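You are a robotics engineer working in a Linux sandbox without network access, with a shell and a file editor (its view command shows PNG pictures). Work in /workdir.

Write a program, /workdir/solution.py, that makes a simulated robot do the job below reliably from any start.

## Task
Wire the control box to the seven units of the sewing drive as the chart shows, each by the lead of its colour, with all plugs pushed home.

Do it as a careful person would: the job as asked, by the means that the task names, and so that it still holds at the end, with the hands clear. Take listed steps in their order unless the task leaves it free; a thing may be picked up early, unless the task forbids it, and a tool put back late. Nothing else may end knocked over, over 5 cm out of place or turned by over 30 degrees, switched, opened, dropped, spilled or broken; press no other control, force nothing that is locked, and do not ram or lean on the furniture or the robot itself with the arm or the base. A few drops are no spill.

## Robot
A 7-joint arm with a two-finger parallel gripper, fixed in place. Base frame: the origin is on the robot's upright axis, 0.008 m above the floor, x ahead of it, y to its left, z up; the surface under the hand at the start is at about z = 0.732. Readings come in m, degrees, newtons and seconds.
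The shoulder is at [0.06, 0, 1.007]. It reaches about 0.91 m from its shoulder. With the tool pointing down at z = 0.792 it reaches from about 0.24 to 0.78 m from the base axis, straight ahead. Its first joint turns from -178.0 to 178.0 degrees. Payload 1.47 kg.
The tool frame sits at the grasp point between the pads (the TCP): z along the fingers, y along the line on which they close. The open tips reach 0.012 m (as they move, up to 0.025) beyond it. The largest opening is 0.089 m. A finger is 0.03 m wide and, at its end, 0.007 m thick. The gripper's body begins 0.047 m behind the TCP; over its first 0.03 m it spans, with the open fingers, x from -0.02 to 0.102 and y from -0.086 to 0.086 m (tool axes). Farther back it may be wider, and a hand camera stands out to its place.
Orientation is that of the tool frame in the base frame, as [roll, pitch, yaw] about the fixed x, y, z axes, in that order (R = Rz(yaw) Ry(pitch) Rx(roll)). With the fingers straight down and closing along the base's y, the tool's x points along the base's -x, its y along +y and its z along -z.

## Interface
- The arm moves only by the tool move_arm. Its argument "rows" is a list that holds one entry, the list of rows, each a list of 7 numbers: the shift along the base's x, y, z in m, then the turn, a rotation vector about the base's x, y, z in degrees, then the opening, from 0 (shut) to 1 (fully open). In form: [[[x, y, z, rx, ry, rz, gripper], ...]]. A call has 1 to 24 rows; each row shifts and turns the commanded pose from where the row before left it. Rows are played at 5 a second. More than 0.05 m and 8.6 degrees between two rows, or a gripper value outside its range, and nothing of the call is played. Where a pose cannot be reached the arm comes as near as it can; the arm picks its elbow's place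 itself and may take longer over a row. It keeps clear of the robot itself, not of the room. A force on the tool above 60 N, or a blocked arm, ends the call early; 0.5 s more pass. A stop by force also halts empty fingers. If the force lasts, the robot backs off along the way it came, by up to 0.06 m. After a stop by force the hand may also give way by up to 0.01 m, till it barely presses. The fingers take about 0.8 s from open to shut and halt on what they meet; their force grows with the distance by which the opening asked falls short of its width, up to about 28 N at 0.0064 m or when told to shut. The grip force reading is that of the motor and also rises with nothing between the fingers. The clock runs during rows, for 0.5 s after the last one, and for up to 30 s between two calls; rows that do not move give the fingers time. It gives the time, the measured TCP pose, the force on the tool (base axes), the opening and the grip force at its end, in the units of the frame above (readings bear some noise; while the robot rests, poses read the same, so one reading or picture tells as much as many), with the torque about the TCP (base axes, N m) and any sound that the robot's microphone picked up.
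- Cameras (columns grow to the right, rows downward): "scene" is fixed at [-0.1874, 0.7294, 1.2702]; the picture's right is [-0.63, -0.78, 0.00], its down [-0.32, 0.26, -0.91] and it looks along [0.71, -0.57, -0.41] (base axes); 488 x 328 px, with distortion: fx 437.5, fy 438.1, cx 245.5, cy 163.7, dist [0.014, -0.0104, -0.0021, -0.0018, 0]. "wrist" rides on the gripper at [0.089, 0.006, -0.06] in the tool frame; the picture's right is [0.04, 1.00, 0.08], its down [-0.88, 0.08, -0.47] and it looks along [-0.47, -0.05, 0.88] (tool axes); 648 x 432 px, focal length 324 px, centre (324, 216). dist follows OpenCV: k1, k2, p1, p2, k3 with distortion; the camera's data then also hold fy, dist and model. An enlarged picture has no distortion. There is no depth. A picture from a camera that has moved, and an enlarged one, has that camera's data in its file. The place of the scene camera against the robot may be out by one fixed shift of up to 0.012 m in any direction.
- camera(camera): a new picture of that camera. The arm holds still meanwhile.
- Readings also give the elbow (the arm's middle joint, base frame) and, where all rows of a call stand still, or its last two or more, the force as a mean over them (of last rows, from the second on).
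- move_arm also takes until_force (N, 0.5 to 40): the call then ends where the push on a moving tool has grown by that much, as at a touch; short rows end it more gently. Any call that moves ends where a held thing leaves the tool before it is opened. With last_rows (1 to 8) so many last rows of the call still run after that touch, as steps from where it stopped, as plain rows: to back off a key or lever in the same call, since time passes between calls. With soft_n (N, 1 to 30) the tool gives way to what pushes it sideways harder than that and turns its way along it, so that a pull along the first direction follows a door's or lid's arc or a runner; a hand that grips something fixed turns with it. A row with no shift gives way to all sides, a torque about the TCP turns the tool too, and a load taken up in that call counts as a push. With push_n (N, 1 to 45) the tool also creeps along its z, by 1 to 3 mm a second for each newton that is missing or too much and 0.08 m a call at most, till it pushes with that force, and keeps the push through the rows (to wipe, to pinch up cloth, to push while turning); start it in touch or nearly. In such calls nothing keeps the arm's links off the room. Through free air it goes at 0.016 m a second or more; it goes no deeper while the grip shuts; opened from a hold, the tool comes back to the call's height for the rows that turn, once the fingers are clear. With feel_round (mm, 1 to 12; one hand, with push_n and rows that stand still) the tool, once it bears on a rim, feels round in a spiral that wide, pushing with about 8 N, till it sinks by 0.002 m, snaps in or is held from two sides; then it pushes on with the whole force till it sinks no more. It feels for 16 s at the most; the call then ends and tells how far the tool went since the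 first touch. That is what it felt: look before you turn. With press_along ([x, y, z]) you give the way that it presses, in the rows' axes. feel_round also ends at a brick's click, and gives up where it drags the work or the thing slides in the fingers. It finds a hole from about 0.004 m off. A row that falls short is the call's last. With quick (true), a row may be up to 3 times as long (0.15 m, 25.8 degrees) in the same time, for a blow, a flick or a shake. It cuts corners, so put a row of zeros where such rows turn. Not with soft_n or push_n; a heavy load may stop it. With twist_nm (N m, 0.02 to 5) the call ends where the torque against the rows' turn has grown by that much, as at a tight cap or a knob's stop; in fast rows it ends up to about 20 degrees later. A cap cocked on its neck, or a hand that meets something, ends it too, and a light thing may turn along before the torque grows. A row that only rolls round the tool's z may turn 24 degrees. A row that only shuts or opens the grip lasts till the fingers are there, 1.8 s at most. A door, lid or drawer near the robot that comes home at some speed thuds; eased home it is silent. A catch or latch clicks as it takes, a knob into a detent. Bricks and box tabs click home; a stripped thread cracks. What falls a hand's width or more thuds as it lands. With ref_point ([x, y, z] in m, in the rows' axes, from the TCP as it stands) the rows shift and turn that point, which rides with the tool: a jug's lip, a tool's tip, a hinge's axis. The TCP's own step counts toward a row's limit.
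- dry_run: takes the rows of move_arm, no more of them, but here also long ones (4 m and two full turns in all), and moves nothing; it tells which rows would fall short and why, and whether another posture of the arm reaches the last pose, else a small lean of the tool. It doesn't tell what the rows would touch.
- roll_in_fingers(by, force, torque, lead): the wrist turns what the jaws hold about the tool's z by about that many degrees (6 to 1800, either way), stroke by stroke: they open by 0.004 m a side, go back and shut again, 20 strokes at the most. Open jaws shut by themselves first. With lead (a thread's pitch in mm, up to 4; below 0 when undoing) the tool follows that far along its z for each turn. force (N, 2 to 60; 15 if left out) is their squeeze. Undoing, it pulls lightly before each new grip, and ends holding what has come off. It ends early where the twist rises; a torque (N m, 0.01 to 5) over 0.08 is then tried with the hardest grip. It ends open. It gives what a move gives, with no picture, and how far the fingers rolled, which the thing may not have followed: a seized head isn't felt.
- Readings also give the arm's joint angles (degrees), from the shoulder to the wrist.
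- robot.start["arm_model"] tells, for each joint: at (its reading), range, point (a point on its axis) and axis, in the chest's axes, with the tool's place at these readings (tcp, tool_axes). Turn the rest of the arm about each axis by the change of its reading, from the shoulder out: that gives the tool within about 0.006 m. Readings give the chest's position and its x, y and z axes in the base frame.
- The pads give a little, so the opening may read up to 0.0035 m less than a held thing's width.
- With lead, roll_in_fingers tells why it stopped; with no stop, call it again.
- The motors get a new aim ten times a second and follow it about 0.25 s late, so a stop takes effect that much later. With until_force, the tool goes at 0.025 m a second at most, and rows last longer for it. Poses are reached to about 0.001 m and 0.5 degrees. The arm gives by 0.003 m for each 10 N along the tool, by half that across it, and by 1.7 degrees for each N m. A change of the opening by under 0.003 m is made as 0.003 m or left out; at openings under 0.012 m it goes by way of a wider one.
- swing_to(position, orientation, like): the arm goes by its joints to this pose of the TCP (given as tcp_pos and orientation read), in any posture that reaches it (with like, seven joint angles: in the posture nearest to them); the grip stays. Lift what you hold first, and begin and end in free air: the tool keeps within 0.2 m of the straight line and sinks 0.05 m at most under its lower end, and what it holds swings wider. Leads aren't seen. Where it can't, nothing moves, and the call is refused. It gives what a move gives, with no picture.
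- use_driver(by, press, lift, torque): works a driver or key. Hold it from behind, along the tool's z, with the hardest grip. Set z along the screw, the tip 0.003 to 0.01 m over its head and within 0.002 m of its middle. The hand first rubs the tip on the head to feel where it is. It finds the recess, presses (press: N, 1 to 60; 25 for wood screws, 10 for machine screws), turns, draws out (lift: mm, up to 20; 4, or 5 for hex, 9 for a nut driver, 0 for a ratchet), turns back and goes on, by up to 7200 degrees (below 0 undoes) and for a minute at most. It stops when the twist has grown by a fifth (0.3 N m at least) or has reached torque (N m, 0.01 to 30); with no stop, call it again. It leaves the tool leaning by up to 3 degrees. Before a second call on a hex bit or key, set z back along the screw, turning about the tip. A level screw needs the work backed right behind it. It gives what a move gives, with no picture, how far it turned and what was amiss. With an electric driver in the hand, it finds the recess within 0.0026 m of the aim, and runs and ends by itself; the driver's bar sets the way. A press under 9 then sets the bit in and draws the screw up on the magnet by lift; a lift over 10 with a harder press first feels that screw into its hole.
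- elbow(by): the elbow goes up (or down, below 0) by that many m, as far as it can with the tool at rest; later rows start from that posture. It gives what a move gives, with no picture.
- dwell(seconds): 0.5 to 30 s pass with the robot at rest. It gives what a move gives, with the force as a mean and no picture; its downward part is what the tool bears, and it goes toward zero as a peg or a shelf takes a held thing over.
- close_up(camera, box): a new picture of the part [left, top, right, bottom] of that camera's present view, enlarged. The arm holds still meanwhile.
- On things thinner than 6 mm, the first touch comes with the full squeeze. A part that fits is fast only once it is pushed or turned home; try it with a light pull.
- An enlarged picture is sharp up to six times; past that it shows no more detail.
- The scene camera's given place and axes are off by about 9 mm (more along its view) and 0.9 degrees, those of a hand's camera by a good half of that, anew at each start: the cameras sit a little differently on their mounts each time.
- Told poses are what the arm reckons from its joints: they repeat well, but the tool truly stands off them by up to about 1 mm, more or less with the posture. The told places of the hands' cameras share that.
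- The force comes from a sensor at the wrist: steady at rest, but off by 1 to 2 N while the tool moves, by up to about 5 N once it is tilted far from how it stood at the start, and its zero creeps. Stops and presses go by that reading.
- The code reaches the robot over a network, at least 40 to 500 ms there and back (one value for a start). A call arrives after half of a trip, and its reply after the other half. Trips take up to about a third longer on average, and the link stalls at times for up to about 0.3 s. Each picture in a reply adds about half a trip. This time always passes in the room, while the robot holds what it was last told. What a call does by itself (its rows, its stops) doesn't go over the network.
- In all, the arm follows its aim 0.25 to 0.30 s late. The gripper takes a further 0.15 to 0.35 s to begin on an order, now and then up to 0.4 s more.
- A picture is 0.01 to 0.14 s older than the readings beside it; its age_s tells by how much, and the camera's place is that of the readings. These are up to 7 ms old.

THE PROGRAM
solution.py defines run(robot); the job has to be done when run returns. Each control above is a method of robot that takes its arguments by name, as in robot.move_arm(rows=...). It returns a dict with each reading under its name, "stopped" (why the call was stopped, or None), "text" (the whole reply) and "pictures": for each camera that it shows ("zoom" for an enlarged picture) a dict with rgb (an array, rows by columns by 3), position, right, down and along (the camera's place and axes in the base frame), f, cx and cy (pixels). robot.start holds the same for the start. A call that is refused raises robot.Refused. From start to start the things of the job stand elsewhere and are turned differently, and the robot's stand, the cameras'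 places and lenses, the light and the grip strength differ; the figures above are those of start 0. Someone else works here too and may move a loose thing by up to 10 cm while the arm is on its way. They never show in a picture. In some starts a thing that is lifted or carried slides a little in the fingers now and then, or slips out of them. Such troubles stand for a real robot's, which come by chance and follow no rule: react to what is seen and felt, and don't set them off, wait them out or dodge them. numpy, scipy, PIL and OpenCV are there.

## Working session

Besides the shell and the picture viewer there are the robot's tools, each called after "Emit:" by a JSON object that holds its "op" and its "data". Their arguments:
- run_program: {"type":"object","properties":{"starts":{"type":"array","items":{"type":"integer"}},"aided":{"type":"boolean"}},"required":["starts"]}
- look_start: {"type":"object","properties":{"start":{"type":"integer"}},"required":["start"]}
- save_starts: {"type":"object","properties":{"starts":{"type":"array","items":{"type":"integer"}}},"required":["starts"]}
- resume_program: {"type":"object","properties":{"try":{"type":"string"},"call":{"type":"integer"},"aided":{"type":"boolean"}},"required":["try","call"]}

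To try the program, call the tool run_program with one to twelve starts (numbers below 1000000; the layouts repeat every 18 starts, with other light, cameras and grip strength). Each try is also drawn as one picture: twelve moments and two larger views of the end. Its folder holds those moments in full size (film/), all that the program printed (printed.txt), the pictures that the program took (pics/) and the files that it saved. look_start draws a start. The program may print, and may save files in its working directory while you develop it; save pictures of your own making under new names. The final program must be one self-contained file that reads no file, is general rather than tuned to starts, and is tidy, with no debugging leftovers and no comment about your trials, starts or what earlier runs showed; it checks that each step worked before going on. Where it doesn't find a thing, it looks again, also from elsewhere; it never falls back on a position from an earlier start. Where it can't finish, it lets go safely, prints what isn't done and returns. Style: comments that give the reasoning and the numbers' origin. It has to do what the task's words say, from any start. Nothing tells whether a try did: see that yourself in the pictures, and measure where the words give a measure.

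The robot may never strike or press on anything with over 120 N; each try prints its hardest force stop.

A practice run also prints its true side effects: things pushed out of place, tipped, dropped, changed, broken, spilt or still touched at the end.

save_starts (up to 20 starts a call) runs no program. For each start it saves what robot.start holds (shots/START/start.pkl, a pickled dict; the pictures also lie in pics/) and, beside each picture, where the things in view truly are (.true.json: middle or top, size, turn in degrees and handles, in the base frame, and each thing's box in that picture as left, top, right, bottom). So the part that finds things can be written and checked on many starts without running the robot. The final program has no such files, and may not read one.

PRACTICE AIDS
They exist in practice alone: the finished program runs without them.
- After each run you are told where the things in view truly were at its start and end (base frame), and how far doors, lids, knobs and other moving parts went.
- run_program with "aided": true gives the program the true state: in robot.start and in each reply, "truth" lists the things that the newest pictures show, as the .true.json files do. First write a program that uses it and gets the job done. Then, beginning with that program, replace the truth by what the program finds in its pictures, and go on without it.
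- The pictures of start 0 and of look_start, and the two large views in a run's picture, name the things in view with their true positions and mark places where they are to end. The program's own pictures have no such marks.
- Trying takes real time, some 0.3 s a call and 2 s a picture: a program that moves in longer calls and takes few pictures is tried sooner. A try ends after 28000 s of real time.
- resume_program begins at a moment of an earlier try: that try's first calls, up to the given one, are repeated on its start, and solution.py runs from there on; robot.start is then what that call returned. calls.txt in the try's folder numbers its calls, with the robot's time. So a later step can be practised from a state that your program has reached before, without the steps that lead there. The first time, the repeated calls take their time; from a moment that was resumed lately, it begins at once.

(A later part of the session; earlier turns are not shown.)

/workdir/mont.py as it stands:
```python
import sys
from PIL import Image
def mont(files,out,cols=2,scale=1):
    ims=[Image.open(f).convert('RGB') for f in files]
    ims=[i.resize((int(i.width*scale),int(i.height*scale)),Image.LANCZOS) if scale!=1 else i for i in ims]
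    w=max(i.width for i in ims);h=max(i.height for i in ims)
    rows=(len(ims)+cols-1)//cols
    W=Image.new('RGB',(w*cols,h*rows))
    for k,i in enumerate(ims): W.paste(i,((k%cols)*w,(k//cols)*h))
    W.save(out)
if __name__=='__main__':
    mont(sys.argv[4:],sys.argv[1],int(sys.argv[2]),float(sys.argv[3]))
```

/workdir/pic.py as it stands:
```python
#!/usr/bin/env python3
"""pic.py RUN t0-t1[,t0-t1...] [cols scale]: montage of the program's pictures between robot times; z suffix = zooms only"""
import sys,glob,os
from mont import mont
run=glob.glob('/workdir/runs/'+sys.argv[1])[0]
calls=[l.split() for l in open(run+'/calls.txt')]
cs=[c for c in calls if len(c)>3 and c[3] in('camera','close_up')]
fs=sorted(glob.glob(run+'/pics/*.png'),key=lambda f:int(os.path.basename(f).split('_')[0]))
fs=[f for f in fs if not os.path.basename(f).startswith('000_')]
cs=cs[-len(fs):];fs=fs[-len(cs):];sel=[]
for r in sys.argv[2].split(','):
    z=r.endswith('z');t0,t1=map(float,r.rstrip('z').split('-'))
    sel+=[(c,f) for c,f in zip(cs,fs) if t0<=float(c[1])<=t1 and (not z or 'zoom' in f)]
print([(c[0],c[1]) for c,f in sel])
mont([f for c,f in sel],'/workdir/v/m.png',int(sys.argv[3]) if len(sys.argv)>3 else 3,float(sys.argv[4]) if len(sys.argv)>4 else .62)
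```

```bash
cd /workdir && ./lg 037_start59 200 | head -90
```

```text
chart ['blue', 'green', 'yellow', 'red', 'white', 'orange', 'purple'] [0, 2, 1, 4, 5, 3, 6] [0.9, 0.9, 0.96, 0.96, 0.94, 0.95, 0.95]
bench felt 0.0024
===== 71.2 port 4 red
close red [([0.1178, 0.0143, 0.006], 83, 0.94, 0)]
plan 7 False None 0
by cord [-0.0523, 0.0496, 0.0022] [-0.0133, 0.2196, 0.0] [-0.0369, 0.0966, 0.006] -60.0 -0.0211 0.021
take 0 -12 0.0 height 0.0007 width 0.002 wanted 0.0075
close red [([0.0128, 0.1382, 0.006], 18, 0.95, 0)]
plan 7 False (7, 0, 66) 0
take 7 0 0.0 height 0.0013 width 0.0112 wanted 0.0113
plug in port 4 red [0.0198, -0.0, 0.0248] 7 0.0
REAR PUSH
regrip 0.008 [2.94, -0.21, -0.59]
RESULT port 4 red False
===== 217.3 port 4 red
RESEAT 0.0 [0.3, 0.04, 0.04]
===== 247.7 port 4 red
RESEAT 0.0 [0.15, -0.37, 0.11]
===== 280.9 the unit for port 4 red
close red [([-0.2869, 0.084, 0.006], -28, 0.95, 0)]
plan 7 False (7, 0, 7) 0
take 7 0 0.0 height 0.0014 width 0.0112 wanted 0.0113
plug in the unit for port 4 red [0.021, -0.0, 0.025] 7 0.0
RESULT the unit for port 4 red True
===== 356.2 port 4 red
RESEAT 0.0 [0.26, -0.05, 0.05]
===== 386.7 port 4 red
RESEAT 0.0 [-0.18, 0.0, 0.09]
===== 416.2 port 4 red
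RESEAT 0.0 [-0.16, 0.14, 0.04]
===== 446.1 the unit for port 6 orange
close orange [([-0.1241, 0.0667, 0.006], -61, 0.97, 0)]
plan 7 False (7, 0, 0) 0
take 7 0 0.0 height 0.0012 width 0.0112 wanted 0.0113
plug in the unit for port 6 orange [0.0198, -0.0, 0.0247] 7 0.0
RESULT the unit for port 6 orange True
===== 523.8 port 4 red
close red [([0.0036, 0.0329, 0.006], 12, 0.95, 0)]
plan 7 False (7, 0, 2) 0
take 7 0 0.0 height 0.0012 width 0.0112 wanted 0.0113
plug in port 4 red [0.0207, 0.0, 0.0248] 7 0.0
RESULT port 4 red True
===== 599.3 port 6 orange
close orange [([0.2547, 0.144, 0.006], 87, 0.97, 0)]
plan 7 False (7, 0, 11) 0
take 7 0 0.0 height 0.001 width 0.0112 wanted 0.0113
plug in port 6 orange [0.0198, -0.0, 0.0245] 7 0.0
RESULT port 6 orange True
===== 682.7 the unit for port 2 green
close green [([0.2212, 0.0951, 0.006], 103, 0.93, 0)]
by cord [0.1756, 0.0877, 0.0022] [0.0626, 0.1252, 0.0] [0.2199, 0.1704, 0.006] -60.0 0.026 0.0012
take 0 0 0.0 height 0.0011 width 0.0032 wanted 0.0075
close green [([0.261, 0.1683, 0.006], 28, 0.99, 0)]
plan 7 False (7, 0, 0) 0
take 7 0 0.0 height 0.0013 width 0.0112 wanted 0.0113
plug in the unit for port 2 green [0.0201, 0.0, 0.0247] 7 0.0
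RESULT the unit for port 2 green True
===== 803.8 port 2 green
close green [([-0.18, 0.1336, 0.006], -88, 0.82, 0)]
by cord [-0.0846, 0.146, 0.0022] [0.1074, -0.0536, 0.0] [-0.0667, 0.1283, 0.006] -32.8759 0.0331 0.0042
take 0 0 0.0 height 0.0014 width 0.0036 wanted 0.0075
close green []
close green []
close green [([-0.1364, 0.1252, 0.006], -109, 0.84, 0)]
by cord [-0.0919, 0.111, 0.0022] [0.0759, 0.0253, 0.0] [-0.0612, 0.1245, 0.006] 34.1575 0.0357 0.0012
take 0 0 0.0 height 0.0013 width 0.0028 wanted 0.0075
close green [([-0.0646, 0.1188, 0.006], -99, 0.94, 0)]
plan 7 False (7, 0, 0) 0
take 7 0 0.0 height 0.0014 width 0.0112 wanted 0.0113
plug in port 2 green [0.0209, -0.0, 0.0251] 7 0.0
REAR PUSH
regrip 0.0084 [0.11, 0.44, -0.29]
RESULT port 2 green True
===== 1014.2 the unit for port 1 blue
close blue [([0.3245, 0.0877, 0.006], 82, 1.0, 0)]
plan 13 False (13, 0, 0) 0
take 13 0 0.0 height 0.0011 width 0.014 wanted 0.014
plug in the unit for port 1 blue [0.0198, -0.0, 0.0282] 13 0.0
RESULT the unit for port 1 blue True
===== 1090.0 port 1 blue
close blue [([-0.0745, 0.1841, 0.006], -109, 0.88, 0)]
plan 7 False (7, 0, 195) 1
spread 0.0073
spread 0.0074
take 7 0 0.0 height 0.0067 width 0 wanted 0.014
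close blue [([-0.0706, 0.187, 0.006], -108, 0.9, 0)]
by body 50.0 0 0.02 [-0.0505, 0.1177, 0.006] 60.0 0.0185
take 0 0 0.0 height 0.0015 width 0.014 wanted 0.014
close blue [([-0.0539, 0.1262, 0.006], -59, 1.0, 0)]
plan 7 False (7, 0, 98) 0
```

View /workdir/runs/037_start59/film.png

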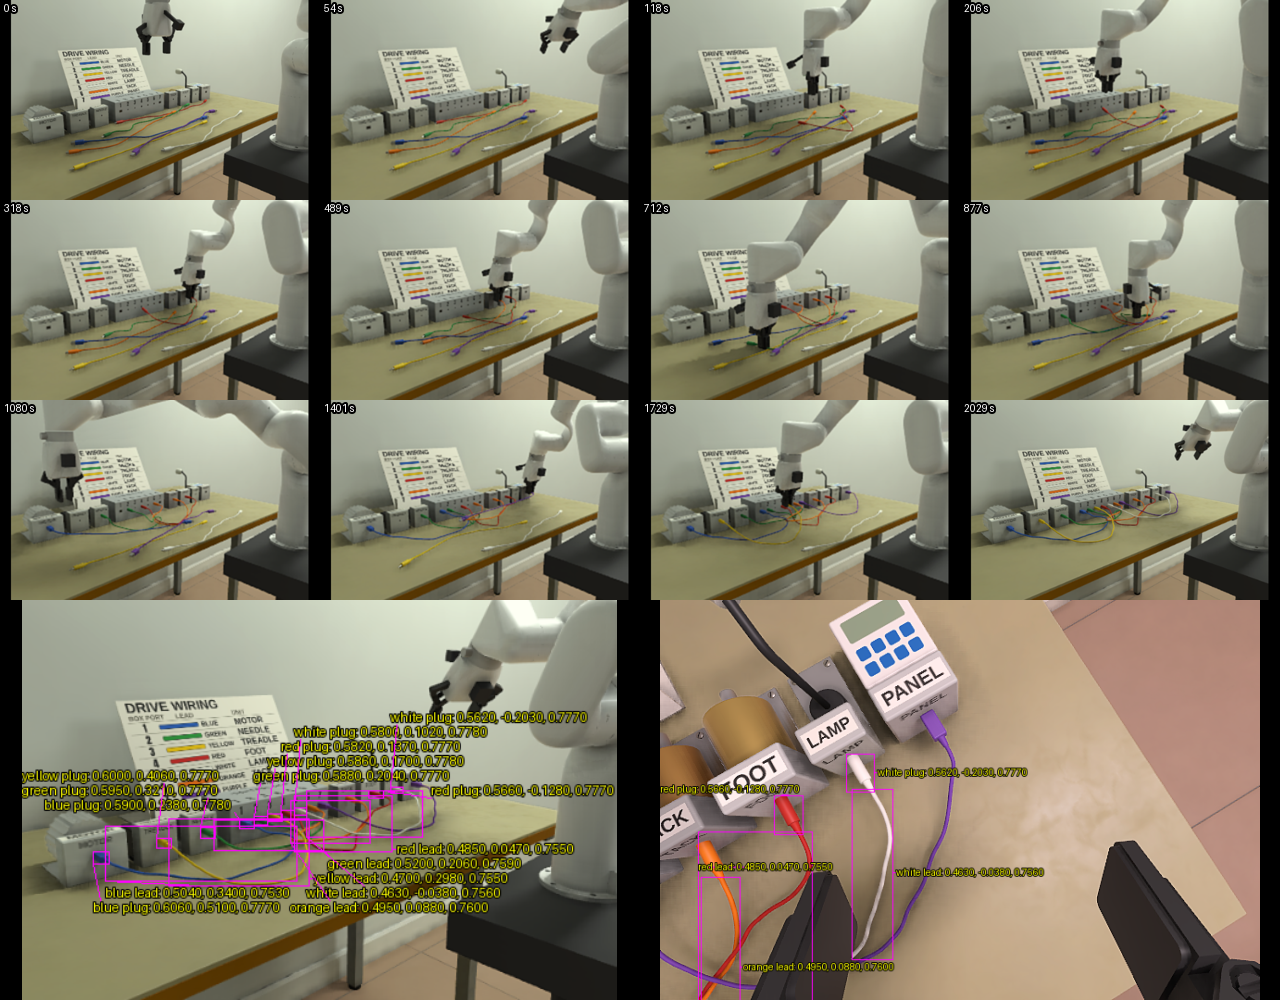

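```bash
cd /workdir && cat src/h_job.py
```

```text
class Job:
    def __init__(self, robot):
        self.arm = Arm(robot)
        self.sockets, self.loose = [], {}
        self.mistaken, self.failed = [], []   # things that were no plugs after all, and grasps that came to nothing
        self.bench = self.hand = self.palette = self.layout = None

    # Looking

    def overview(self):
        """Pictures from straight above that cover the bench, taken from the end that the hand is nearer to."""
        above = np.array([*self.arm.aim[:2], max(self.arm.aim[2], self.bench.origin[2] + 0.16)])
        self.arm.travel(self.arm.within_reach(above, hand_axes(self.arm.side), 0.02), lean=UPRIGHT)
        self.arm.opening = FULL_OPENING   # out of the camera's way
        way = 1 if self.bench.locate(self.arm.aim)[0] > 0 else -1
        views = []
        for left in (0.33, 0.0, -0.33):
            self.arm.aim_camera(self.bench.at(way * left, 0.16, 0), 0.37, 0, 2)
            views.append(self.arm.look())
        return views

    def plugs_in(self, scene, socket):
        """The plugs of a socket's lead in a picture, but for any that is in a socket."""
        plugs = scene.plugs(socket.colour, socket.kind)
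        for other in self.sockets:
            if (other.filled or other.half_in) and other.colour == socket.colour:
                seen_at = scene.view.on_plane(scene.view.pixel(other.place - self.bench.inward * 0.016), self.bench.at(0, 0, 0.006))
                plugs = [plug for plug in plugs if np.linalg.norm(plug.middle - seen_at) > 0.025]
        return plugs

    def check_seated(self, socket, scenes):
        """Whether a plug is in the socket, and how far: a tug on a cord may have pulled it out again."""
        home = Plug(socket.colour, socket.kind, self.bench.size).at(socket.place - self.bench.inward * 0.014 * self.bench.size, self.bench.facing)
        scenes, socket.half_in = [scene for scene in scenes if scene.view.shows(socket.place, 5)], None
        if not (scenes or not self.open_sockets() or socket.misses and not socket.filled):
            return
        for last_look in (not scenes, True):
            if last_look:
                self.arm.aim_camera(socket.place - self.bench.inward * 0.06, 0.3, 0, 10)
                scenes.append(Scene(self.arm.look(), self.bench, self.palette))
            fits = [scene.fit(home, (-2, 0, 2), np.arange(-0.012, 0.0031, 0.0005), np.linspace(-0.002, 0.002, 9)) for scene in scenes]
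            log("seated" if socket.filled else "seatedno", socket.name, socket.colour, [(round(f.score, 2), round(float((f.middle - home.middle) @ home.ahead) * 1e3, 1)) for f in fits])  # DEV
            # A plug scores over 0.6 and an empty socket under 0.25. These pictures place a plug to within 2 mm.
            gap = min(((home.middle - plug.middle) @ home.ahead for plug in fits if plug.score > 0.42), default=np.inf)
            # A cord across its front makes it seem to stand out, so each time that it is pushed home anew it is trusted further.
            if socket.filled and gap < 0.0035 * (1 + socket.doubts):
                return
            if last_look or not socket.filled:
                break
        if socket.filled: log("UNSEATED", socket.name)  # DEV
        socket.filled, socket.doubts = False, socket.doubts + socket.filled
        if gap < np.inf and max(plug.score for plug in fits) > 0.55 and socket.waits < 3:
            socket.half_in = home.at(home.middle - home.ahead * gap, home.pointing)

    def is_mistaken(self, plug):
        return any(p.colour == plug.colour and np.linalg.norm(p.middle - plug.middle) < 0.012 for p in self.mistaken)

    def take_stock(self, views):
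        scenes = [Scene(view, self.bench, self.palette) for view in views]
        self.layout, self.loose = Layout(self.bench), {}
        for scene in scenes:
            self.layout.add(scene)
        for socket in self.sockets:
            self.check_seated(socket, scenes)
        self.bench.plugged = [self.bench.locate(s.place)[0] for s in self.sockets if s.filled]
        for colour, socket in {s.colour: s for s in self.open_sockets()}.items():
            kept, wanted = [], len(self.open_sockets(colour))
            for plug in sorted((p for scene in scenes for p in self.plugs_in(scene, socket)), key=lambda p: -p.score):
                if plug.score > 0.55 and not self.is_mistaken(plug) and all(np.linalg.norm(plug.middle - p.middle) > 0.02 for p in kept):
                    kept.append(plug)
            if len(kept) < wanted:
                # A plug that is in a gap, under other leads or over the edge is where its cord ends.
                end = self.layout.far_end(colour, kept[0].middle if kept else socket.mate.place)
                if end:
                    kept.append(Plug(colour, socket.kind, self.bench.size).at(*end))
            self.loose[colour] = kept[:wanted]
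        log("stock", {c: [(*self.bench.locate(p.middle)[:2].round(3).tolist(), round(wrap(p.pointing - self.bench.facing)), round(p.score, 2)) for p in ps] for c, ps in self.loose.items()})  # DEV

    def look_closely(self, colour_socket, middle, side):
        """The plug near a place, from a hand's width above it. None if there is none."""
        # The camera stands 0.089 from the hand's axis. It should look down steeply, and not from behind the faces.
        left, out, _ = self.bench.locate(middle - heading(side) * 0.035)
        target = self.bench.at(left, max(out, 0.05, 0.082 * heading(side) @ self.bench.inward), 0)
        twist = np.clip(wrap(side - bearing(target)), -165, 165)
        side = bearing(target) + twist
        for tilt in range(0, 41, 10):   # leaning outward lengthens the reach
            lean = heading(-90 - twist) * tilt
            axes = hand_axes(side, lean)
            place = target + axes[:, 2] * 0.135 / axes[2, 2]
            if self.arm.spare_reach(place, axes) > 0.005:
                break
        self.arm.travel(self.arm.within_reach(place, axes), side, lean, 0.02)
        for zoom in (2.4, 1.3):
            scene = Scene(self.arm.look(middle, zoom), self.bench, self.palette)
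            self.layout.add(scene, newer=True)
            plugs = [plug for plug in self.plugs_in(scene, colour_socket) if plug.score > 0.45]
            log("close", colour_socket.colour, [(self.bench.locate(p.middle).round(4).tolist(), round(wrap(p.pointing - self.bench.facing)), round(p.score, 2), p.roll) for p in plugs])  # DEV
            if plugs:
                return max(plugs, key=lambda plug: plug.score - 3 * np.linalg.norm(plug.middle - middle))
        return None

    def feel_bench(self):
        """The bench's height, by a touch on a bare patch."""
        left, out, _ = np.moveaxis(self.bench.locate(self.layout.grid), -1, 0)
        merit = np.minimum(self.layout.room(), 0.035) - 0.02 * np.abs(left) - 0.05 * np.abs(out - 0.14) - (np.abs(out - 0.18) > 0.1)
        spot = self.layout.grid[np.unravel_index(merit.argmax(), merit.shape)]
        self.arm.travel(spot + UP * 0.06, self.bench.facing, UPRIGHT, 0.018)
        self.arm.move(spot + UP * 0.036)
        if self.arm.move(spot + UP * 0.005, until_force=3):
            raise Trouble("the bench is not where the pictures put it")
        self.arm.ease()
        top = self.arm.place[2] - TIP - 0.0006
        log("bench felt", top - self.bench.origin[2])  # DEV
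        self.arm.shift(UP * 0.06)
        return top

    # Choosing

    def open_sockets(self, colour=None):
        return [s for s in self.sockets if not s.filled and colour in (None, s.colour)]

    def choose(self):
        """The next plug and its socket.

        Leads near the faces go first, before cords hang over them. A lead's left end goes to its left
        socket, and of the two ends the one goes first that shoves the other less: the cords are stiff.
        """
        options = []
        for colour, plugs in self.loose.items():
            sockets = sorted(self.open_sockets(colour), key=lambda s: s.place @ self.bench.left)
            plugs = sorted(plugs, key=lambda p: (p.middle + 0.03 * p.ahead) @ self.bench.left)
            if len(plugs) == 1 and len(sockets) == 2:
                sockets = [sockets[int(plugs[0].ahead @ self.bench.left > 0)]]
            nearest = min((self.bench.locate(p.middle)[1] for p in plugs), default=0)
            for plug, socket in zip(plugs, sockets):
                push = sum(np.linalg.norm(p.middle - plug.middle) - np.linalg.norm(p.middle - socket.place) for p in plugs if p is not plug)
                cost = nearest + 0.1 * self.bench.locate(plug.middle)[1] + 0.05 * max(push, -0.3 * push) - 0.1 * socket.mate.filled + 0.1 * socket.waits + 0.01 * socket.misses
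                # A socket that is only reached by way of its mate goes first of all, while there is room beside that.
                if len(sockets) == 2:
                    cost += (pitch_for(self.arm, self.bench, socket.mate) is None) - (pitch_for(self.arm, self.bench, socket) is None)
                if socket.misses < 12:
                    options.append((cost, plug, socket))
        return min(options, key=lambda option: option[0])[1:] if options else (None, None)

    # Making room

    def spot_merit(self, plug, socket, middles, pointings):
        """How good these places are for a plug to be picked up from."""
        spine = middles[:, None] + np.linspace(-0.028, 0.028, 7)[:, None] * heading(pointings)[:, None]
        _, out, _ = np.moveaxis(self.bench.locate(spine), -1, 0)
        merit = np.minimum(self.layout.room(plug.colour)[self.layout.cells(spine)].min(1), 0.03)
        if socket.turns:
            # Upright loops in its cord have rolled it, and they go when the lead is stretched. Rolling it by hand needs room.
            ends = [socket.mate.place] if socket.mate.filled else [other.middle for other in self.loose[plug.colour]]
            end = max(ends, key=lambda place: np.linalg.norm(place - plug.middle), default=plug.middle)
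            merit += 0.3 * np.minimum(np.linalg.norm(middles - end, axis=1), SLACK + 0.1) + 0.15 * np.minimum(out.min(1), 0.22)
        merit -= np.maximum(0, 0.085 - out.min(1)) + 2 * np.maximum(0, out.max(1) - self.bench.depth + 0.04)
        merit -= np.maximum(0, np.linalg.norm((middles - self.arm.shoulder)[:, :2], axis=1) - 0.67)
        merit -= 0.002 * np.maximum(0, np.abs(wrap(pointings - bearing(middles))) - 150)
        return merit

    def within_slack(self, socket, places, length):
        mate = socket.mate
        return np.linalg.norm(places - mate.place, axis=1) < length if mate.filled else np.ones(len(places), bool)

    def failures_at(self, point, radius):
        return sum(np.linalg.norm((grasp.point - point)[:2]) < radius for grasp in self.failed)

    def relocate(self, grasp, height, pivot, shift, turn_by):
        """Grip a lead and lay it elsewhere. Returns whether it got there."""
        if not self.hand.take(grasp, 0.6 * grasp.width, height) or self.arm.width < grasp.closing + 0.0013:
            self.hand.let_go(grasp.opening, -grasp.way_in)
        elif self.hand.set_down(grasp, pivot, shift, turn_by):
            return True
        self.failed.append(grasp)
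        return False

    def move_by_body(self, plug, socket):
        """Lay the plug where the fingers have room. Returns where to look for it, or None if it cannot be had by its body."""
        options = []
        for along in (0, 0.008, 0.014, 0.02, -0.008, -0.016) if plug.score else ():
            grasps = (body_grasp(self.bench, plug, plug.middle + along * plug.ahead, plug.pointing + back, pitch, roll)
                      for pitch, roll in attitudes((0, 15, 30), 24) for back in (0, 180))
            grasp = next((g for g in grasps if g.possible(self.arm)), None)
            if grasp and (along >= 0 or grasp.pitch == 0):
                clutter = grasp.clutter(self.layout, plug.colour)
                options.append((clutter + 2500 * abs(along) + 3 * abs(grasp.roll) + 250 * self.failures_at(grasp.point, 0.005), clutter, grasp))
        cost, clutter, grasp = min(options, key=lambda option: option[0], default=(np.inf, 0, None))
        if cost > 500 + 400 * socket.misses:
            return None
        # The cord should trail straight behind the plug, or it would push the plug about once that is let go.
        trailing = np.unwrap([plug.pointing] + [way for _, way, _ in self.layout.follow(plug)[:16]], period=360).mean()
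        steps = np.arange(-0.14, 0.141, 0.01)
        ahead, aside, turn_by = (a.ravel() for a in np.meshgrid(steps, steps, np.arange(-160.0, 161.0, 20.0)))
        shifts = ahead[:, None] * heading(trailing) + aside[:, None] * heading(trailing + 90)
        askew = np.abs(plug.pointing + turn_by - trailing - np.degrees(np.arctan2(aside, ahead + 0.15)))
        merit = self.spot_merit(plug, socket, plug.middle + shifts, plug.pointing + turn_by) - 0.06 * np.hypot(ahead, aside) - 0.1 * np.maximum(0, -ahead)
        merit -= 1e-4 * askew + 1e-3 * np.maximum(0, askew - 70) + (np.hypot(ahead, aside) < 0.015)
        merit -= ~self.within_slack(socket, plug.middle + shifts, SLACK + 0.03)
        merit -= np.abs(wrap(grasp.side - bearing(grasp.place)) + turn_by + bearing(grasp.place) - bearing(grasp.place + shifts)) > 165
        best = merit.argmax()
        log("by body", cost, clutter, float((grasp.point - plug.middle) @ plug.ahead), self.bench.locate(plug.middle + shifts[best]), turn_by[best], merit[best])  # DEV
        over_cords = clutter > 12 and abs(grasp.roll) <= 4 and not grasp.pitch
        if self.relocate(grasp, CORD * over_cords, plug.middle, shifts[best], turn_by[best]):
            return plug.middle + shifts[best], plug.pointing + turn_by[best]
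        return plug.middle, plug.pointing

    def best_pull(self, plug, socket, trail, index):
        """For a grip at this point of the cord: the merit of the best pull, its shift and turn, and where it leaves the plug."""
        ways, lengths = (a.ravel() for a in np.meshgrid(np.arange(0, 360, 15), np.arange(0.04, 0.23, 0.02)))
        shifts = heading(ways) * lengths[:, None]
        # Each piece of the cord follows the one before it.
        chain = np.array([point for point, _, _ in trail[index::-4]] + [plug.middle])
        links = np.linalg.norm(np.diff(chain, axis=0), axis=1)
        chains, drawn = np.repeat(chain[None], len(shifts), 0), np.zeros(len(shifts))
        for _ in range(30):
            chains[:, 0] += shifts / 30
            for k, link in enumerate(links):
                gap = chains[:, k + 1] - chains[:, k]
                chains[:, k + 1] = chains[:, k] + gap * link / np.linalg.norm(gap, axis=1, keepdims=True)
            drawn += np.linalg.norm(gap, axis=1) - link
        pointings, trailing = bearing(chains[:, -1] - chains[:, -2]), bearing(chains[:, 1] - chains[:, 0])
        _, out, _ = self.bench.locate(chains[:, 0]).T
        merit = self.spot_merit(plug, socket, chains[:, -1], pointings) - 0.05 * lengths - 0.3 * (np.linalg.norm(chains[:, -1] - plug.middle, axis=1) < 0.03)
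        # It is a gain to get the plug out from under the leads that cross it or its cord.
        line = np.array([plug.middle + plug.ahead * along for along in np.arange(0.025, -0.021, -0.005)] + [point for point, _, _ in trail[:index]])
        crossed = np.cumsum(self.layout.taken(plug.colour)[self.layout.cells(line)])
        merit += 0.003 * np.minimum(np.interp(drawn, 0.005 * np.arange(len(line)), crossed), 10)
        merit -= (out < 0.08) | (out > self.bench.depth - 0.04) | ~self.within_slack(socket, chains[:, 0], SLACK - 0.005 * index)
        merit -= np.linalg.norm((chains[:, 0] - self.arm.shoulder)[:, :2], axis=1) > 0.68
        # The rest of the cord is stiff enough to shove the other plug about, and a plug in a gap only comes straight out.
        merit -= (0.05 if socket.mate.filled else 0.2) * np.maximum(0, -shifts @ heading(trail[min(index + 10, len(trail) - 1)][1]))
        if self.bench.locate(plug.shoulder + plug.ahead * plug.pin)[1] < 0 and plug.ahead @ self.bench.inward > 0.5:
            merit -= np.abs(shifts @ self.bench.left)
        best = merit.argmax()
        return merit[best], shifts[best], np.clip(wrap(trailing[best] - trail[index][1]), -60, 60), (chains[best, -1], pointings[best])

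    def move_by_cord(self, plug, socket):
        """Draw the plug into the open by its cord. Returns where to look for it, or None if the cord cannot be had."""
        trail, options = self.layout.follow(plug), []
        for index in range(4, len(trail), 2):
            point, way, seen = trail[index]
            point = np.array([*point[:2], self.bench.origin[2] + CORD / 2])
            grasps = (Grasp(self.bench, point, way + back, CORD + 0.003, 0, roll) for _, roll in attitudes((0,), 12) for back in (0, 180))
            grasp = next((g for g in grasps if seen and g.possible(self.arm)), None)
            if grasp:
                cost = 3e-4 * index + 1e-3 * abs(grasp.roll) + 4e-4 * grasp.clutter(self.layout, plug.colour) + 0.05 * self.failures_at(point, 0.025)
                # Toward a socket the cord rises off the bench, and is not where it seems to be.
                options.append((cost + 0.004 * max(0, index - 60) * socket.mate.filled, index, grasp))
        pulls = [(*self.best_pull(plug, socket, trail, index), cost, grasp) for cost, index, grasp in sorted(options)[:8]]
        pulls = [pull for pull in pulls if pull[0] > -0.9]
        if not pulls:
            return None
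        merit, shift, turn_by, end, cost, grasp = max(pulls, key=lambda pull: pull[0] - pull[4])
        twist = wrap(grasp.side - bearing(grasp.place))
        turn_by = np.clip(turn_by, -150 - twist, 150 - twist)
        log("by cord", self.bench.locate(grasp.point), shift @ self.bench.basis.T, self.bench.locate(end[0]), turn_by, merit, cost)  # DEV
        return end if self.relocate(grasp, 0.0, grasp.point, shift, turn_by) else (plug.middle, plug.pointing)

    def covered(self, plug):
        """The area in square millimetres of other leads that lie over the plug."""
        along, aside = np.arange(-plug.length / 2 - 0.006, plug.length / 2 + plug.pin, 0.001), np.arange(-0.003, 0.0031, 0.001)
        cells = self.layout.cells(plug.middle + along[:, None, None] * plug.ahead + aside[:, None] * plug.across)
        other = sum(layer[cells] * (along[:, None] < plug.length / 2 - 0.002 if name == "white" else 1)
                    for name, layer in self.layout.maps.items() if name != plug.colour)
        return int(np.sum(other > 0.5))

    def station_for(self, socket):
        """The socket itself or, if it is out of reach for a grip taken on the bench, a free one of its kind."""
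        return next((s for s in (socket, socket.mate, *self.sockets)
                     if s.kind == socket.kind and not s.filled and pitch_for(self.arm, self.bench, s)), None)

    def grasp_for(self, plug, socket, least_pitch):
        """The grasp for plugging in, or None if there is no room for it."""
        options = attitudes({least_pitch, max(least_pitch, 17)}, 0 if plug.kind == "flat" else 16)
        if socket.stumbles > 1 and plug.kind != "flat":   # a roll of 12 degrees keeps one finger or the other above a cord
            options.insert(0, (least_pitch, 12 * (-1) ** socket.stumbles))
        grasps = (plug_grasp(self.bench, plug.laid_flat(), pitch, roll) for pitch, roll in options)
        grasp = next((g for g in grasps if g.possible(self.arm)), None)
        log("plan", least_pitch, plug.roll == 90, grasp and (grasp.pitch, grasp.roll, grasp.clutter(self.layout, plug.colour)), self.covered(plug))  # DEV
        # A cord along a whole finger makes about 130 square millimetres. Mostly it rolls aside, or can be drawn aside.
        return grasp if grasp and grasp.clutter(self.layout, plug.colour) <= 200 + 20 * socket.misses else None

    def roll_for(self, plug, socket):
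        """The first and last grasp for rolling a flat plug off its narrow side, or None if there is no room.

        Past 55 degrees the knuckles would meet the bench. In case the cord is twisted, the tries go either way in turn.
        """
        sleeve = plug.middle - plug.ahead * (plug.length / 2 + 0.0175)
        for way in (-1) ** socket.turns * np.array([1, -1]):
            for side, sign in ((plug.pointing, way), (plug.pointing + 180, -way)):
                first, last = Grasp(self.bench, sleeve, side, 0.009, 0, -24 * sign), Grasp(self.bench, sleeve, side, 0.006, 0, 53 * sign)
                if first.possible(self.arm) and last.possible(self.arm) and first.clutter(self.layout, plug.colour) < 60 + 20 * socket.misses:
                    return first, last
        return None

    def find_again(self, plug, socket):
        """A plug that has been moved to about this place: as it is seen from close by, or else where it seems to be."""
        seen = self.look_closely(socket, plug.middle, plug.pointing)
        if seen is None:
            self.take_stock(self.overview())
            plug = min(self.loose[socket.colour], key=lambda p: np.linalg.norm(p.middle - plug.middle), default=None)
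            seen = plug and self.look_closely(socket, plug.middle, plug.pointing)
        return seen, plug

    def make_room(self, plug, socket, cord_first):
        """Bring a plug into the open. Returns it where it should lie now, or None if neither it nor its cord can be had."""
        for way in (self.move_by_body, self.move_by_cord)[::-1 if cord_first else 1]:
            moved = way(plug, socket)
            if moved:
                return plug.at(*moved)
        return None

    def wire(self, plug, socket):
        """One attempt at a socket: free the plug if need be, pick it up and plug it in. Returns whether it is home."""
        station = self.station_for(socket)
        if station is None:
            return False
        seen, fumbles, felt_on_edge = self.look_closely(socket, plug.middle, plug.pointing), 0, False
        for attempt in range(socket.misses, socket.misses + 6):
            if seen is None and plug.score > 0:
                self.mistaken.append(plug)
                return False
            plug = seen or plug
            covered = self.covered(plug) >= 12 + 6 * attempt
            ready = seen and fumbles < 2 and not covered
            on_edge = plug.roll == 90 or felt_on_edge
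            socket.turns, felt_on_edge = socket.turns + on_edge, False
            # For a flat plug on its narrow side, the lead is stretched first. Two tries at rolling it follow.
            if ready and on_edge and socket.turns % 3 != 1 and (grasps := self.roll_for(plug, socket)):
                self.hand.roll_over(*grasps)
            elif ready and not on_edge and (grasp := self.grasp_for(plug, socket, pitch_for(self.arm, self.bench, station))):
                # A kink in its own cord goes wherever the plug is laid. A flat plug can be held above that.
                height = 0.8 * CORD * (socket.stumbles > 1 and plug.kind == "flat")
                down = self.hand.take(grasp, height + 0.0025, height)
                socket.stumbles += not down
                if down and self.hand.holds(grasp.width):
                    return self.hand.plug_in(plug.laid_flat(), grasp, socket, station)
                felt_on_edge = plug.kind == "flat" and down and 0.009 < self.arm.width < 0.019
                self.hand.let_go(grasp.opening + 0.003, -grasp.way_in)
                # A wrong grip is worth a second try on the spot; a place where the fingers do not get down is not.
                fumbles += 0 if felt_on_edge else 2 - down
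            else:
                # What lies under other leads is drawn out by its cord. Every third time the other way goes first.
                plug, fumbles = self.make_room(plug, socket, covered != (attempt % 3 == 2)), 0
            seen, plug = self.find_again(plug, socket) if plug else (None, None)
            if plug is None:
                break
        return False

    def prepare(self):
        """Find the sockets, read the chart and measure the bench. Returns pictures of the leads."""
        survey = Survey(self.arm)
        survey.run()
        self.bench = survey.bench
        views = self.overview()
        self.bench.find_edge(views)
        self.palette = Palette(self.bench, views)
        self.take_stock(views)
        depth = self.bench.depth
        survey.adjust(self.feel_bench())
        self.bench, self.sockets = survey.bench, survey.sockets()
        self.bench.depth = depth
        self.hand = Hand(self.arm, self.bench)
        return [view.correct(self.arm.fix) for view in views]

    def next_step(self, views):
        """See how things stand and work on one socket. Returns False when there is nothing left to try."""
        self.take_stock(views)
        dump(f"stock{self.arm.reading['time']:06.0f}", (views, self.bench, self.palette, [(s.name, s.place, s.colour, s.kind, s.filled) for s in self.sockets]))  # DEV
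        if self.arm.reading["time"] > 2800: return False  # DEV
        plug, socket = next(((s.half_in, s) for s in self.sockets if s.half_in), None) or self.choose()
        if plug is None:
            return False
        log("=====", self.arm.reading["time"], socket.name, socket.colour)  # DEV
        self.hand.tug = min(8 + 2 * socket.misses, 14)
        try:
            socket.filled = self.hand.reseat(plug, socket) if socket.half_in else self.wire(plug, socket)
        finally:
            # A socket that was missed steps back till another one is done, which may have made room.
            socket.misses, socket.waits = socket.misses + (not socket.filled), socket.waits + 1
            for other in self.sockets if socket.filled else ():
                other.waits = 0
        return True

    def run(self):
        views = self.prepare()
        for _ in range(60):
            try:
                if not self.next_step(views or self.overview()):
                    break
            except Caught as caught:
                self.hand.get_clear(*caught.args)
            views = None


def run(robot):
    job = Job(robot)
    try:
        job.run()
    except (Trouble, Caught, robot.Refused) as trouble:
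        print("Stopped:", "the hand met something" if isinstance(trouble, Caught) else trouble)
        if job.hand:
            job.arm.note_pose()
            job.hand.get_clear(job.arm.aim, job.arm.side, job.arm.lean)
    if not job.sockets:
        print("Not done: no lead is plugged in.")
    for socket in job.open_sockets():
        print(f"Not done: the {socket.colour} lead is not in {socket.name}.")
```

```bash
cd /workdir && cat src/g_hand.py
```

```text
MOST_PUSH = 37   # newtons: under a harder level push the wrist gives way


class Hand:
    """The handwork: picking up, laying down and plugging in."""

    def __init__(self, arm, bench):
        self.arm, self.bench = arm, bench
        self.tug = 8   # the pull in newtons at which a lead counts as caught

    def take(self, grasp, leeway, aim=0.0):
        """Lower the fingers round a thing to `aim` over the bench. They close if they get lower than `leeway`; returns whether they did."""
        arm = self.arm
        arm.move(grasp.place - grasp.way_in * 0.045 + UP * 0.03, grasp.side, grasp.lean, grasp.opening)
        arm.move(grasp.place - grasp.way_in * 0.045)
        arm.zero_force()
        arm.engaged = True
        for spreads in range(3):
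            arm.move(grasp.place + grasp.way_in * (-aim or 0.004), until_force=3)
            height = (arm.place - grasp.place)[2]
            if not aim + 0.0022 < height < 0.009 or spreads == 2:
                break
            # A finger stands on another lead: draw that aside by opening, and come down anew.
            log("spread", height)  # DEV
            arm.shift(UP * (arm.force[2] - 2.5) * 0.0003)
            arm.grip(grasp.opening + 0.026 - 0.001 * min(abs(grasp.roll), 16))
            arm.shift(-grasp.way_in * 0.006)
            arm.grip(grasp.opening)
        if height > leeway:
            log("take", grasp.pitch, grasp.roll, aim, "height", height, "width", 0, "wanted", grasp.width)  # DEV
            return False
        if abs(grasp.roll) > 10 and not aim:
            # The lower finger comes off the bench as it closes, so the hand can follow it down.
            arm.grip(grasp.width + 0.002)
            arm.shift(grasp.way_in * 0.004, until_force=3)
        if arm.reading["stopped"]:
            arm.ease()
            arm.shift(UP * 0.0004)
        arm.grip(grasp.closing)
        log("take", grasp.pitch, grasp.roll, aim, "height", height, "width", arm.width, "wanted", grasp.width)  # DEV
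        return True

    def holds(self, width):
        return abs(self.arm.width - width) < 0.001

    def let_go(self, opening, away=UP, height=0.135):
        """Open and rise. A loop of cord that hangs on a finger slides off once the hand is turned, high over its sockets."""
        arm = self.arm
        arm.grip(opening)
        arm.engaged = False
        free, way = arm.shift(away * 0.03, until_force=5), -np.copysign(1, arm.side - bearing(arm.aim))
        for _ in range(8):
            if not free:
                log("SNAG", arm.force)  # DEV
                left, out, up = self.bench.locate(arm.aim + unit(arm.force * (1, 1, 0) + self.bench.inward) * 0.035)
                twist = np.clip(arm.side - bearing(arm.aim) + 50 * way * (up > 0.12), -165, 165)
                arm.ease()
                arm.move(self.bench.at(left, max(out, 0.08), up), bearing(arm.aim) + twist, until_force=8)
                height = 0.28
            place = np.array([*arm.aim[:2], self.bench.origin[2] + height])
            free = arm.move(arm.within_reach(place, arm.aim_axes), until_force=5)
            if free:
                break

    def get_clear(self, place, side, lean):
        """After a move that met something: go back the same way, lay down what is held, and rise."""
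        arm = self.arm
        log("CAUGHT", arm.force)  # DEV
        arm.ease()
        arm.move(place, side, lean, until_force=10)
        if arm.width > arm.opening + 0.0015:
            arm.move(np.array([*arm.aim[:2], self.bench.origin[2] + TIP]), until_force=3)
        self.let_go(0.04, height=0.28)

    def set_down(self, grasp, pivot, shift, turn_by):
        """Carry what was gripped over the other leads and lay it down. If it is caught, lay it half way back and return False."""
        arm = self.arm
        start, side = arm.aim, arm.side
        end = pivot + shift + turn(UP, turn_by) @ (grasp.place - pivot)
        arm.shift(-grasp.way_in * 0.05, until_force=self.tug)
        free = arm.move(end + UP * 0.052, side + turn_by, until_force=self.tug)
        if not free:
            log("HELD FAST", arm.width)  # DEV
            end = np.array([*(arm.aim + start)[:2] / 2, end[2]])
            arm.move(end + UP * 0.052, (side + arm.side) / 2, until_force=self.tug + 4)
        arm.move(np.array([*end[:2], min(start[2], end[2] + 0.006) + 0.001]), until_force=3)
        self.let_go(grasp.opening + 0.004, height=0.135 if free else 0.28)
        return free

    def roll_over(self, first, last):
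        """Roll a plug about its own axis, from the attitude of one grasp on its sleeve into that of another.

        The bends that its cord has taken would roll it back. Lifted high and laid down again, the cord takes new ones.
        """
        arm = self.arm
        if not (self.take(first, 0.004) and arm.width > 0.002 and arm.shift(UP * 0.025, until_force=self.tug)):
            self.let_go(first.opening, -first.way_in)
            return
        arm.move(last.place + UP * 0.025, lean=last.lean)
        arm.zero_force()
        arm.move(arm.within_reach(last.place + UP * 0.25 - heading(last.side) * 0.06, last.axes), until_force=self.tug)
        arm.move(last.place + UP * 0.025, until_force=self.tug)
        arm.move(last.place, until_force=3)
        log("rolled", last.roll, (arm.place - last.place)[2], arm.width)  # DEV
        self.let_go(last.opening, -last.way_in)

    def put_back(self, hold):
        """Draw the plug back from the faces and lay it down."""
        arm = self.arm
        left, out, _ = self.bench.locate(arm.aim)
        if out < 0.07:
            arm.shift(-self.bench.inward * 0.03, until_force=30)
        arm.ease()
        if arm.width > 0.002:
            lean = leaning(np.clip(hold.pitch, 0, 35), hold.roll)
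            low = arm.within_reach(self.bench.at(left, max(out, 0.12), TIP - 0.002), hand_axes(arm.side), 0.03)
            arm.move(low + UP * 0.055, lean=lean, until_force=8)
            arm.move(np.array([*arm.aim[:2], low[2]]), until_force=3)
            arm.shift(UP * 0.002)
        self.let_go(0.025)

    def press(self, home, force, least_gap):
        """Push toward `home` in small steps. Returns whether the plug stood the force before the gap had closed so far.

        The arm sags sideways as it pushes, which would cock the plug in the fingers. So each step also gives
        way to the force from the side, which would also jam the pin in its hole.
        """
        arm, inward = self.arm, self.bench.inward
        line, stalled, snapped = arm.place, 0, "snap" in arm.heard
        prof = []  # DEV
        for _ in range(45):
            strayed = arm.place - line
            aside = arm.force * 0.00035 - (strayed - np.clip(strayed, -0.003, 0.003))
            if not arm.shift(inward * min(0.0015, (force + arm.force @ inward) * 0.0004) + aside - inward * (aside @ inward)):
                return True
            push = -arm.force @ inward
            prof.append("%.1f:%.0f(%.0f,%.0f)%s" % ((home - arm.place) @ inward * 1e3, push, arm.force @ self.bench.left, arm.force[2], "S" * ("snap" in arm.heard)))  # DEV
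            if "snap" in arm.heard and not snapped:   # the catch takes a millimetre or two short of the stop
                force, snapped = min(force, push + 8), True
            stalled = stalled + 1 if push > min(force - 2, MOST_PUSH - 4) else 0
            if stalled >= (1 if snapped else 3) or (home - arm.place) @ inward < least_gap:
                break
        log("profile", *prof, ((arm.place - home) @ self.bench.basis.T * 1e3).round(1))  # DEV
        return stalled > 0

    def carry(self, place, lean):
        """Bring the plug there, pointing at the faces. If a loop catches on it, try again high up, where that slides off."""
        arm = self.arm
        start, side = arm.aim, arm.side
        if arm.move(place, self.bench.facing, lean, until_force=self.tug) or arm.width < 0.005:
            return arm.width >= 0.005
        log("CARRY HIGH", arm.width, arm.force)  # DEV
        arm.move((start + arm.aim) / 2, (side + arm.side) / 2, until_force=self.tug + 4)
        arm.move(arm.within_reach(arm.aim + UP * 0.13, arm.aim_axes), until_force=5)
        above = arm.within_reach(np.array([*place[:2], arm.aim[2]]), hand_axes(self.bench.facing, lean))
        return arm.move(above, self.bench.facing, lean, until_force=self.tug) and arm.move(place, until_force=self.tug)

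    def offer(self, hold, socket):
        """Bring the plug to the socket and start its pin in the hole. Returns the hand's place for having it home, or None."""
        arm, inward, pin, width = self.arm, self.bench.inward, hold.plug.pin, self.arm.width
        home, roll = hold.seat(arm, self.bench, socket) or hold.seat(arm, self.bench, socket, -1.0)
        log("plug in", socket.name, socket.colour, hold.shoulder, hold.pitch, roll)  # DEV
        arm.engaged = False
        if not self.carry(home - inward * 0.055 + UP * 0.027, leaning(hold.pitch, roll)) or not self.holds(width):
            log("CARRY FAILED", arm.width, arm.reading["stopped"])  # DEV
            return None
        view = arm.look(arm.place + arm.axes @ hold.shoulder, 4)
        dump(f"hand{arm.reading['time']:06.0f}", (view, arm.place, arm.axes, hold.shoulder, hold.ahead, hold.plug, socket.name))  # DEV
        if not hold.measure(view, arm.place, arm.axes) or hold.pitch < -1:
            return None
        hold.pitch = max(hold.pitch, LEAST_PITCH - 3)   # the hole forgives a few degrees
        seat = hold.seat(arm, self.bench, socket) or hold.seat(arm, self.bench, socket, 0.004)
        if seat is None:
            return None
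        home, roll = seat
        start = home - inward * (pin + 0.003)
        arm.move(start + UP * 0.015, lean=leaning(hold.pitch, roll))
        arm.move(start - inward * 0.001)
        arm.move(start)
        arm.zero_force()
        arm.engaged, arm.heard = True, ""
        # The pin's tapered nose finds the hole from 1.4 mm off. If it lands on the face instead, try round about.
        for left, up in ((0, 0), (0, 1), (0, -1), (1, 0), (-1, 0), (0, 2), (0, -2), (1, 1), (-1, 1), (1, -1), (-1, -1), (0, 3), (0, -3)):
            if left or up:
                arm.shift(-inward * 0.008)
                arm.move(start + 0.0018 * (left * self.bench.left + up * UP))
            # A pin in a tight hole goes deeper under a firmer push; one on the face does not.
            if not self.press(home, 6, pin - 0.003) or not self.press(arm.place, 15, -0.0009):
                return home if self.holds(width) else None
        return None

    def regrip(self, hold, new, opening, closing=0.0):
        """Change the grip on a plug whose pin is far enough in to bear it."""
        arm = self.arm
        arm.ease()
        shoulder = arm.place + arm.axes @ hold.shoulder
        lean = leaning(new.pitch, new.roll)
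        arm.grip(opening)
        arm.move(shoulder - hand_axes(self.bench.facing, lean) @ new.shoulder, self.bench.facing, lean, step=0.008)
        arm.grip(closing)
        log("regrip", arm.width, arm.force)  # DEV
        return new

    def lean_at(self, hold, station, socket):
        """Get a leaning grip on a flat plug, for a socket that is otherwise out of reach.

        The bench leaves the fingers no room for that, so the plug is stuck half way into a nearer
        socket and taken anew across its corners, which lie about 35 degrees from level.
        """
        home = self.offer(hold, station)
        if home is None:
            return None
        self.press(home, 7, 0.005)
        hold = self.regrip(hold, Hold.by_corner(hold.plug, 0.005, 0, 22, 33 * socket.outward), 0.023)
        self.arm.shift(-self.bench.inward * 0.04, step=0.003)
        self.arm.shift(UP * 0.03 - self.bench.inward * 0.02)
        return hold if self.arm.width > hold.plug.width else None

    def push_from_behind(self, hold, socket, opening):
        """For a plug that slides in the fingers before it is home: close them behind its body and push on that."""
        arm, plug = self.arm, hold.plug
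        log("REAR PUSH")  # DEV
        # How far it has slid is not known, so take it to be hardly in, and feel forward for the body.
        gap = (socket.place - arm.place - arm.axes @ hold.shoulder) @ self.bench.inward
        hold.shoulder = hold.shoulder + hold.ahead * (gap - plug.pin + 0.001)
        behind = Hold.by_corner(plug, 0.028 * plug.size, 0.0025, hold.pitch, -np.degrees(np.arcsin(arm.aim_axes[2, 1])))
        self.regrip(hold, behind, opening, 0.008)
        home = socket.place - arm.aim_axes @ behind.shoulder
        self.press(home, 5, -0.004)
        arm.grip(0.0)
        self.press(home, 20 if "snap" in arm.heard else MOST_PUSH, -0.005)
        arm.ease()

    def push_home(self, hold, socket):
        """Put the held plug into the socket, push it till it snaps in, and let go. Returns whether it did."""
        arm, opening = self.arm, self.arm.width + 0.007
        home = self.offer(hold, socket)
        if home is None:
            self.put_back(hold)
            return False
        firm = self.press(home, MOST_PUSH, max(-0.003, 0.0015 - hold.overhang))
        arm.ease()
        if "snap" not in arm.heard and (home - arm.place) @ self.bench.inward > 0.6 * hold.plug.pin:   # it is jammed in the mouth
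            self.put_back(hold)
            return False
        if "snap" not in arm.heard:   # a plug that the grip holds askew snaps in as it is let go
            arm.grip(opening)
        if not (firm and "snap" in arm.heard):
            self.push_from_behind(hold, socket, opening)
        log("RESULT", socket.name, socket.colour, "snap" in arm.heard)  # DEV
        self.release(opening)
        return "snap" in arm.heard

    def release(self, opening):
        """Leave a plug in its socket, by a way that passes its neighbours and the housing."""
        fingers = self.arm.axes[:, 2]
        self.let_go(opening, unit(UP - fingers) if abs(self.arm.axes[2, 1]) < 0.1 else -fingers)

    def plug_in(self, plug, grasp, socket, station):
        """Put the plug that has just been gripped into the socket, by way of a station if need be. Returns whether it snapped home."""
        arm, inward = self.arm, self.bench.inward
        hold = Hold.from_bench(plug, grasp, arm.place)
        arm.shift(-grasp.way_in * 0.06 - inward * max(0.0, 0.06 - self.bench.locate(arm.aim)[1]) * 0.5, until_force=self.tug)
        arm.opening = 0.0   # off the bench, the full squeeze
        reaching = hold if station is socket else self.lean_at(hold, station, socket)
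        if reaching is None:
            self.put_back(hold)
            return False
        return self.push_home(reaching, socket)

    def reseat(self, plug, socket):
        """Pull at a plug that may be only half in its socket, and plug it in anew if it comes. Returns whether it is home."""
        arm, opening = self.arm, plug.width + 0.009
        pitch = pitch_for(arm, self.bench, socket)
        hold = Hold.by_corner(plug, 0.0055, 0.003, pitch, 0.0) if pitch else Hold.by_corner(plug, 0.005, 0, 22, 33 * socket.outward)
        home, roll = hold.seat(arm, self.bench, socket) or hold.seat(arm, self.bench, socket, -1.0)
        lean = leaning(hold.pitch, roll)
        place, axes = home + plug.shoulder - socket.place, hand_axes(self.bench.facing, lean)
        arm.travel(arm.within_reach(place + UP * 0.1, axes), self.bench.facing, lean, opening)
        arm.move(place - axes[:, 2] * 0.025)
        if arm.move(place, until_force=5):
            arm.engaged, arm.heard = True, ""
            arm.grip(0.0)
        width = arm.width
        log("RESEAT", arm.width, arm.force)  # DEV
        if not plug.width - 0.002 < width < plug.width + 0.005:
            self.release(opening)
            return False
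        if arm.shift(-self.bench.inward * 0.028, until_force=20) and self.holds(width):
            return self.push_home(hold, socket)
        # It holds fast. A last push makes sure that this is not just a tight hole.
        arm.ease()
        self.push_from_behind(hold, socket, opening)
        self.release(opening)
        return True
```

```bash
cd /workdir && grep -n -E "profile|seatedno port 4|RESULT|=====|measure|hold" runs/037_start59/log.txt | head -40 | cut -c1-420; python3 pic.py 037_start59 130-140z,205-220 3 0.7
```

```text
46:seatedno port 4 red [(0.04, -11.9)]
54:===== 71.2 port 4 red
96:profile 12.3:2(1,1) 12.1:6(-1,2) 12.1:6(-1,2) 12.1:3(1,-1) 12.1:7(-0,2) 12.1:6(1,0) 12.1:5(-0,-0) [0.4, 12.1, 0.2]
101:profile -0.1:8(-1,1) -0.2:11(-0,1) -0.8:12(-0,1) -1.2:12(-0,0) [-0.0, -1.2, -0.9]
113:profile 9.5:12(-0,-1) 8.7:13(0,-0) 7.8:14(1,-1) 6.4:14(-0,-2) 5.1:15(0,-2) 3.6:15(-0,-1) 2.4:15(0,-1) 1.5:14(1,-2) -0.2:15(1,-3) -0.3:15(1,-3) -2.3:15(1,-5) [0.6, -2.3, -5.3]
130:profile 2.3:-3(0,-1) 0.8:-3(-0,-1) -0.4:-3(0,-1) -2.7:-3(0,-1) -4.2:-3(0,-1) [0.2, -4.2, -2.7]
133:profile -5.8:-3(0,-1) [0.4, -5.8, -2.6]
138:RESULT port 4 red False
154:seatedno port 4 red [(0.88, -12.0)]
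162:===== 217.3 port 4 red
183:seatedno port 4 red [(0.9, -12.0)]
191:===== 247.7 port 4 red
214:seatedno port 4 red [(0.93, -12.0)]
222:===== 280.9 the unit for port 4 red
246:profile 10.1:-0(-0,0) 9.1:1(-1,0) 7.8:3(0,0) 7.8:3(0,0) 6.9:5(-0,-1) 6.8:5(1,-0) 6.5:6(-0,0) [0.0, 6.5, -0.4]
249:profile -0.5:8(1,2) -1.0:9(0,2) [-0.0, -1.0, 0.0]
260:profile 5.1:11(-0,1) 3.4:12(-0,2) 2.5:11(0,0) 1.3:11(-0,0)S 0.2:13(1,1)S -0.1:15(-0,1)S -0.3:16(1,2)S -1.4:17(0,0)S -1.6:17(1,0)S -2.8:17(1,0)S [-0.0, -2.8, -0.4]
265:RESULT the unit for port 4 red True
281:seatedno port 4 red [(0.91, -12.0)]
289:===== 356.2 port 4 red
310:seatedno port 4 red [(0.92, -12.0)]
318:===== 386.7 port 4 red
339:seatedno port 4 red [(0.91, -12.0)]
347:===== 416.2 port 4 red
368:seatedno port 4 red [(0.91, -12.0)]
376:===== 446.1 the unit for port 6 orange
400:profile 10.5:-0(-0,-0) 9.4:1(-0,0) 8.2:4(0,1) 8.2:4(0,1) 7.5:5(-0,0) 7.5:5(-0,0) 7.1:7(0,1) [-0.1, 7.1, -0.1]
403:profile -0.1:7(0,0) -1.0:10(0,1) [0.4, -1.0, -0.1]
412:profile 5.5:12(0,2) 5.0:13(-0,2) 4.8:14(0,2) 3.9:15(0,1) 0.6:11(0,-1)S 0.2:14(0,0)S 0.0:16(0,2)S -0.4:17(1,2)S [0.1, -0.4, -0.2]
417:RESULT the unit for port 6 orange True
433:seatedno port 4 red [(0.11, -12.0)]
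441:===== 523.8 port 4 red
463:profile 9.8:0(-0,-0) 8.6:2(-0,-0) 7.6:4(-0,0) 7.1:5(-0,0) 7.1:5(0,1) [0.3, 7.1, -0.3]
467:profile -0.1:7(-1,0) -0.9:9(-0,1) -1.8:11(-1,2) [0.1, -1.8, -0.1]
479:profile 5.0:12(-0,1) 4.3:13(-1,2) 4.1:14(0,2) 1.6:12(0,0)S 0.2:13(0,0)S 0.1:14(1,-0)S -1.1:17(-1,2)S -1.2:17(0,1)S -2.1:17(0,0)S -2.7:18(0,0)S -3.6:18(1,-0)S [0.3, -3.6, -0.3]
484:RESULT port 4 red True
508:===== 599.3 port 6 orange
531:profile 9.6:0(0,0) 9.0:1(0,-0) 8.2:3(0,1) 7.2:5(0,0) 7.2:4(0,0) 7.1:6(-0,1) [0.4, 7.1, -0.3]
533:profile -1.1:8(-1,1) [-0.2, -1.1, 0.4]
542:profile 5.7:9(-1,2) 5.2:10(-1,2) 4.5:12(-1,3) 4.1:14(-0,2) 1.0:10(-0,-1)S -0.0:13(0,1)S -0.1:14(0,1)S -0.4:17(-0,2)S [-0.1, -0.4, 0.1]
[('63', '135.6'), ('114', '211.2'), ('116', '214.5'), ('118', '217.7')]
```

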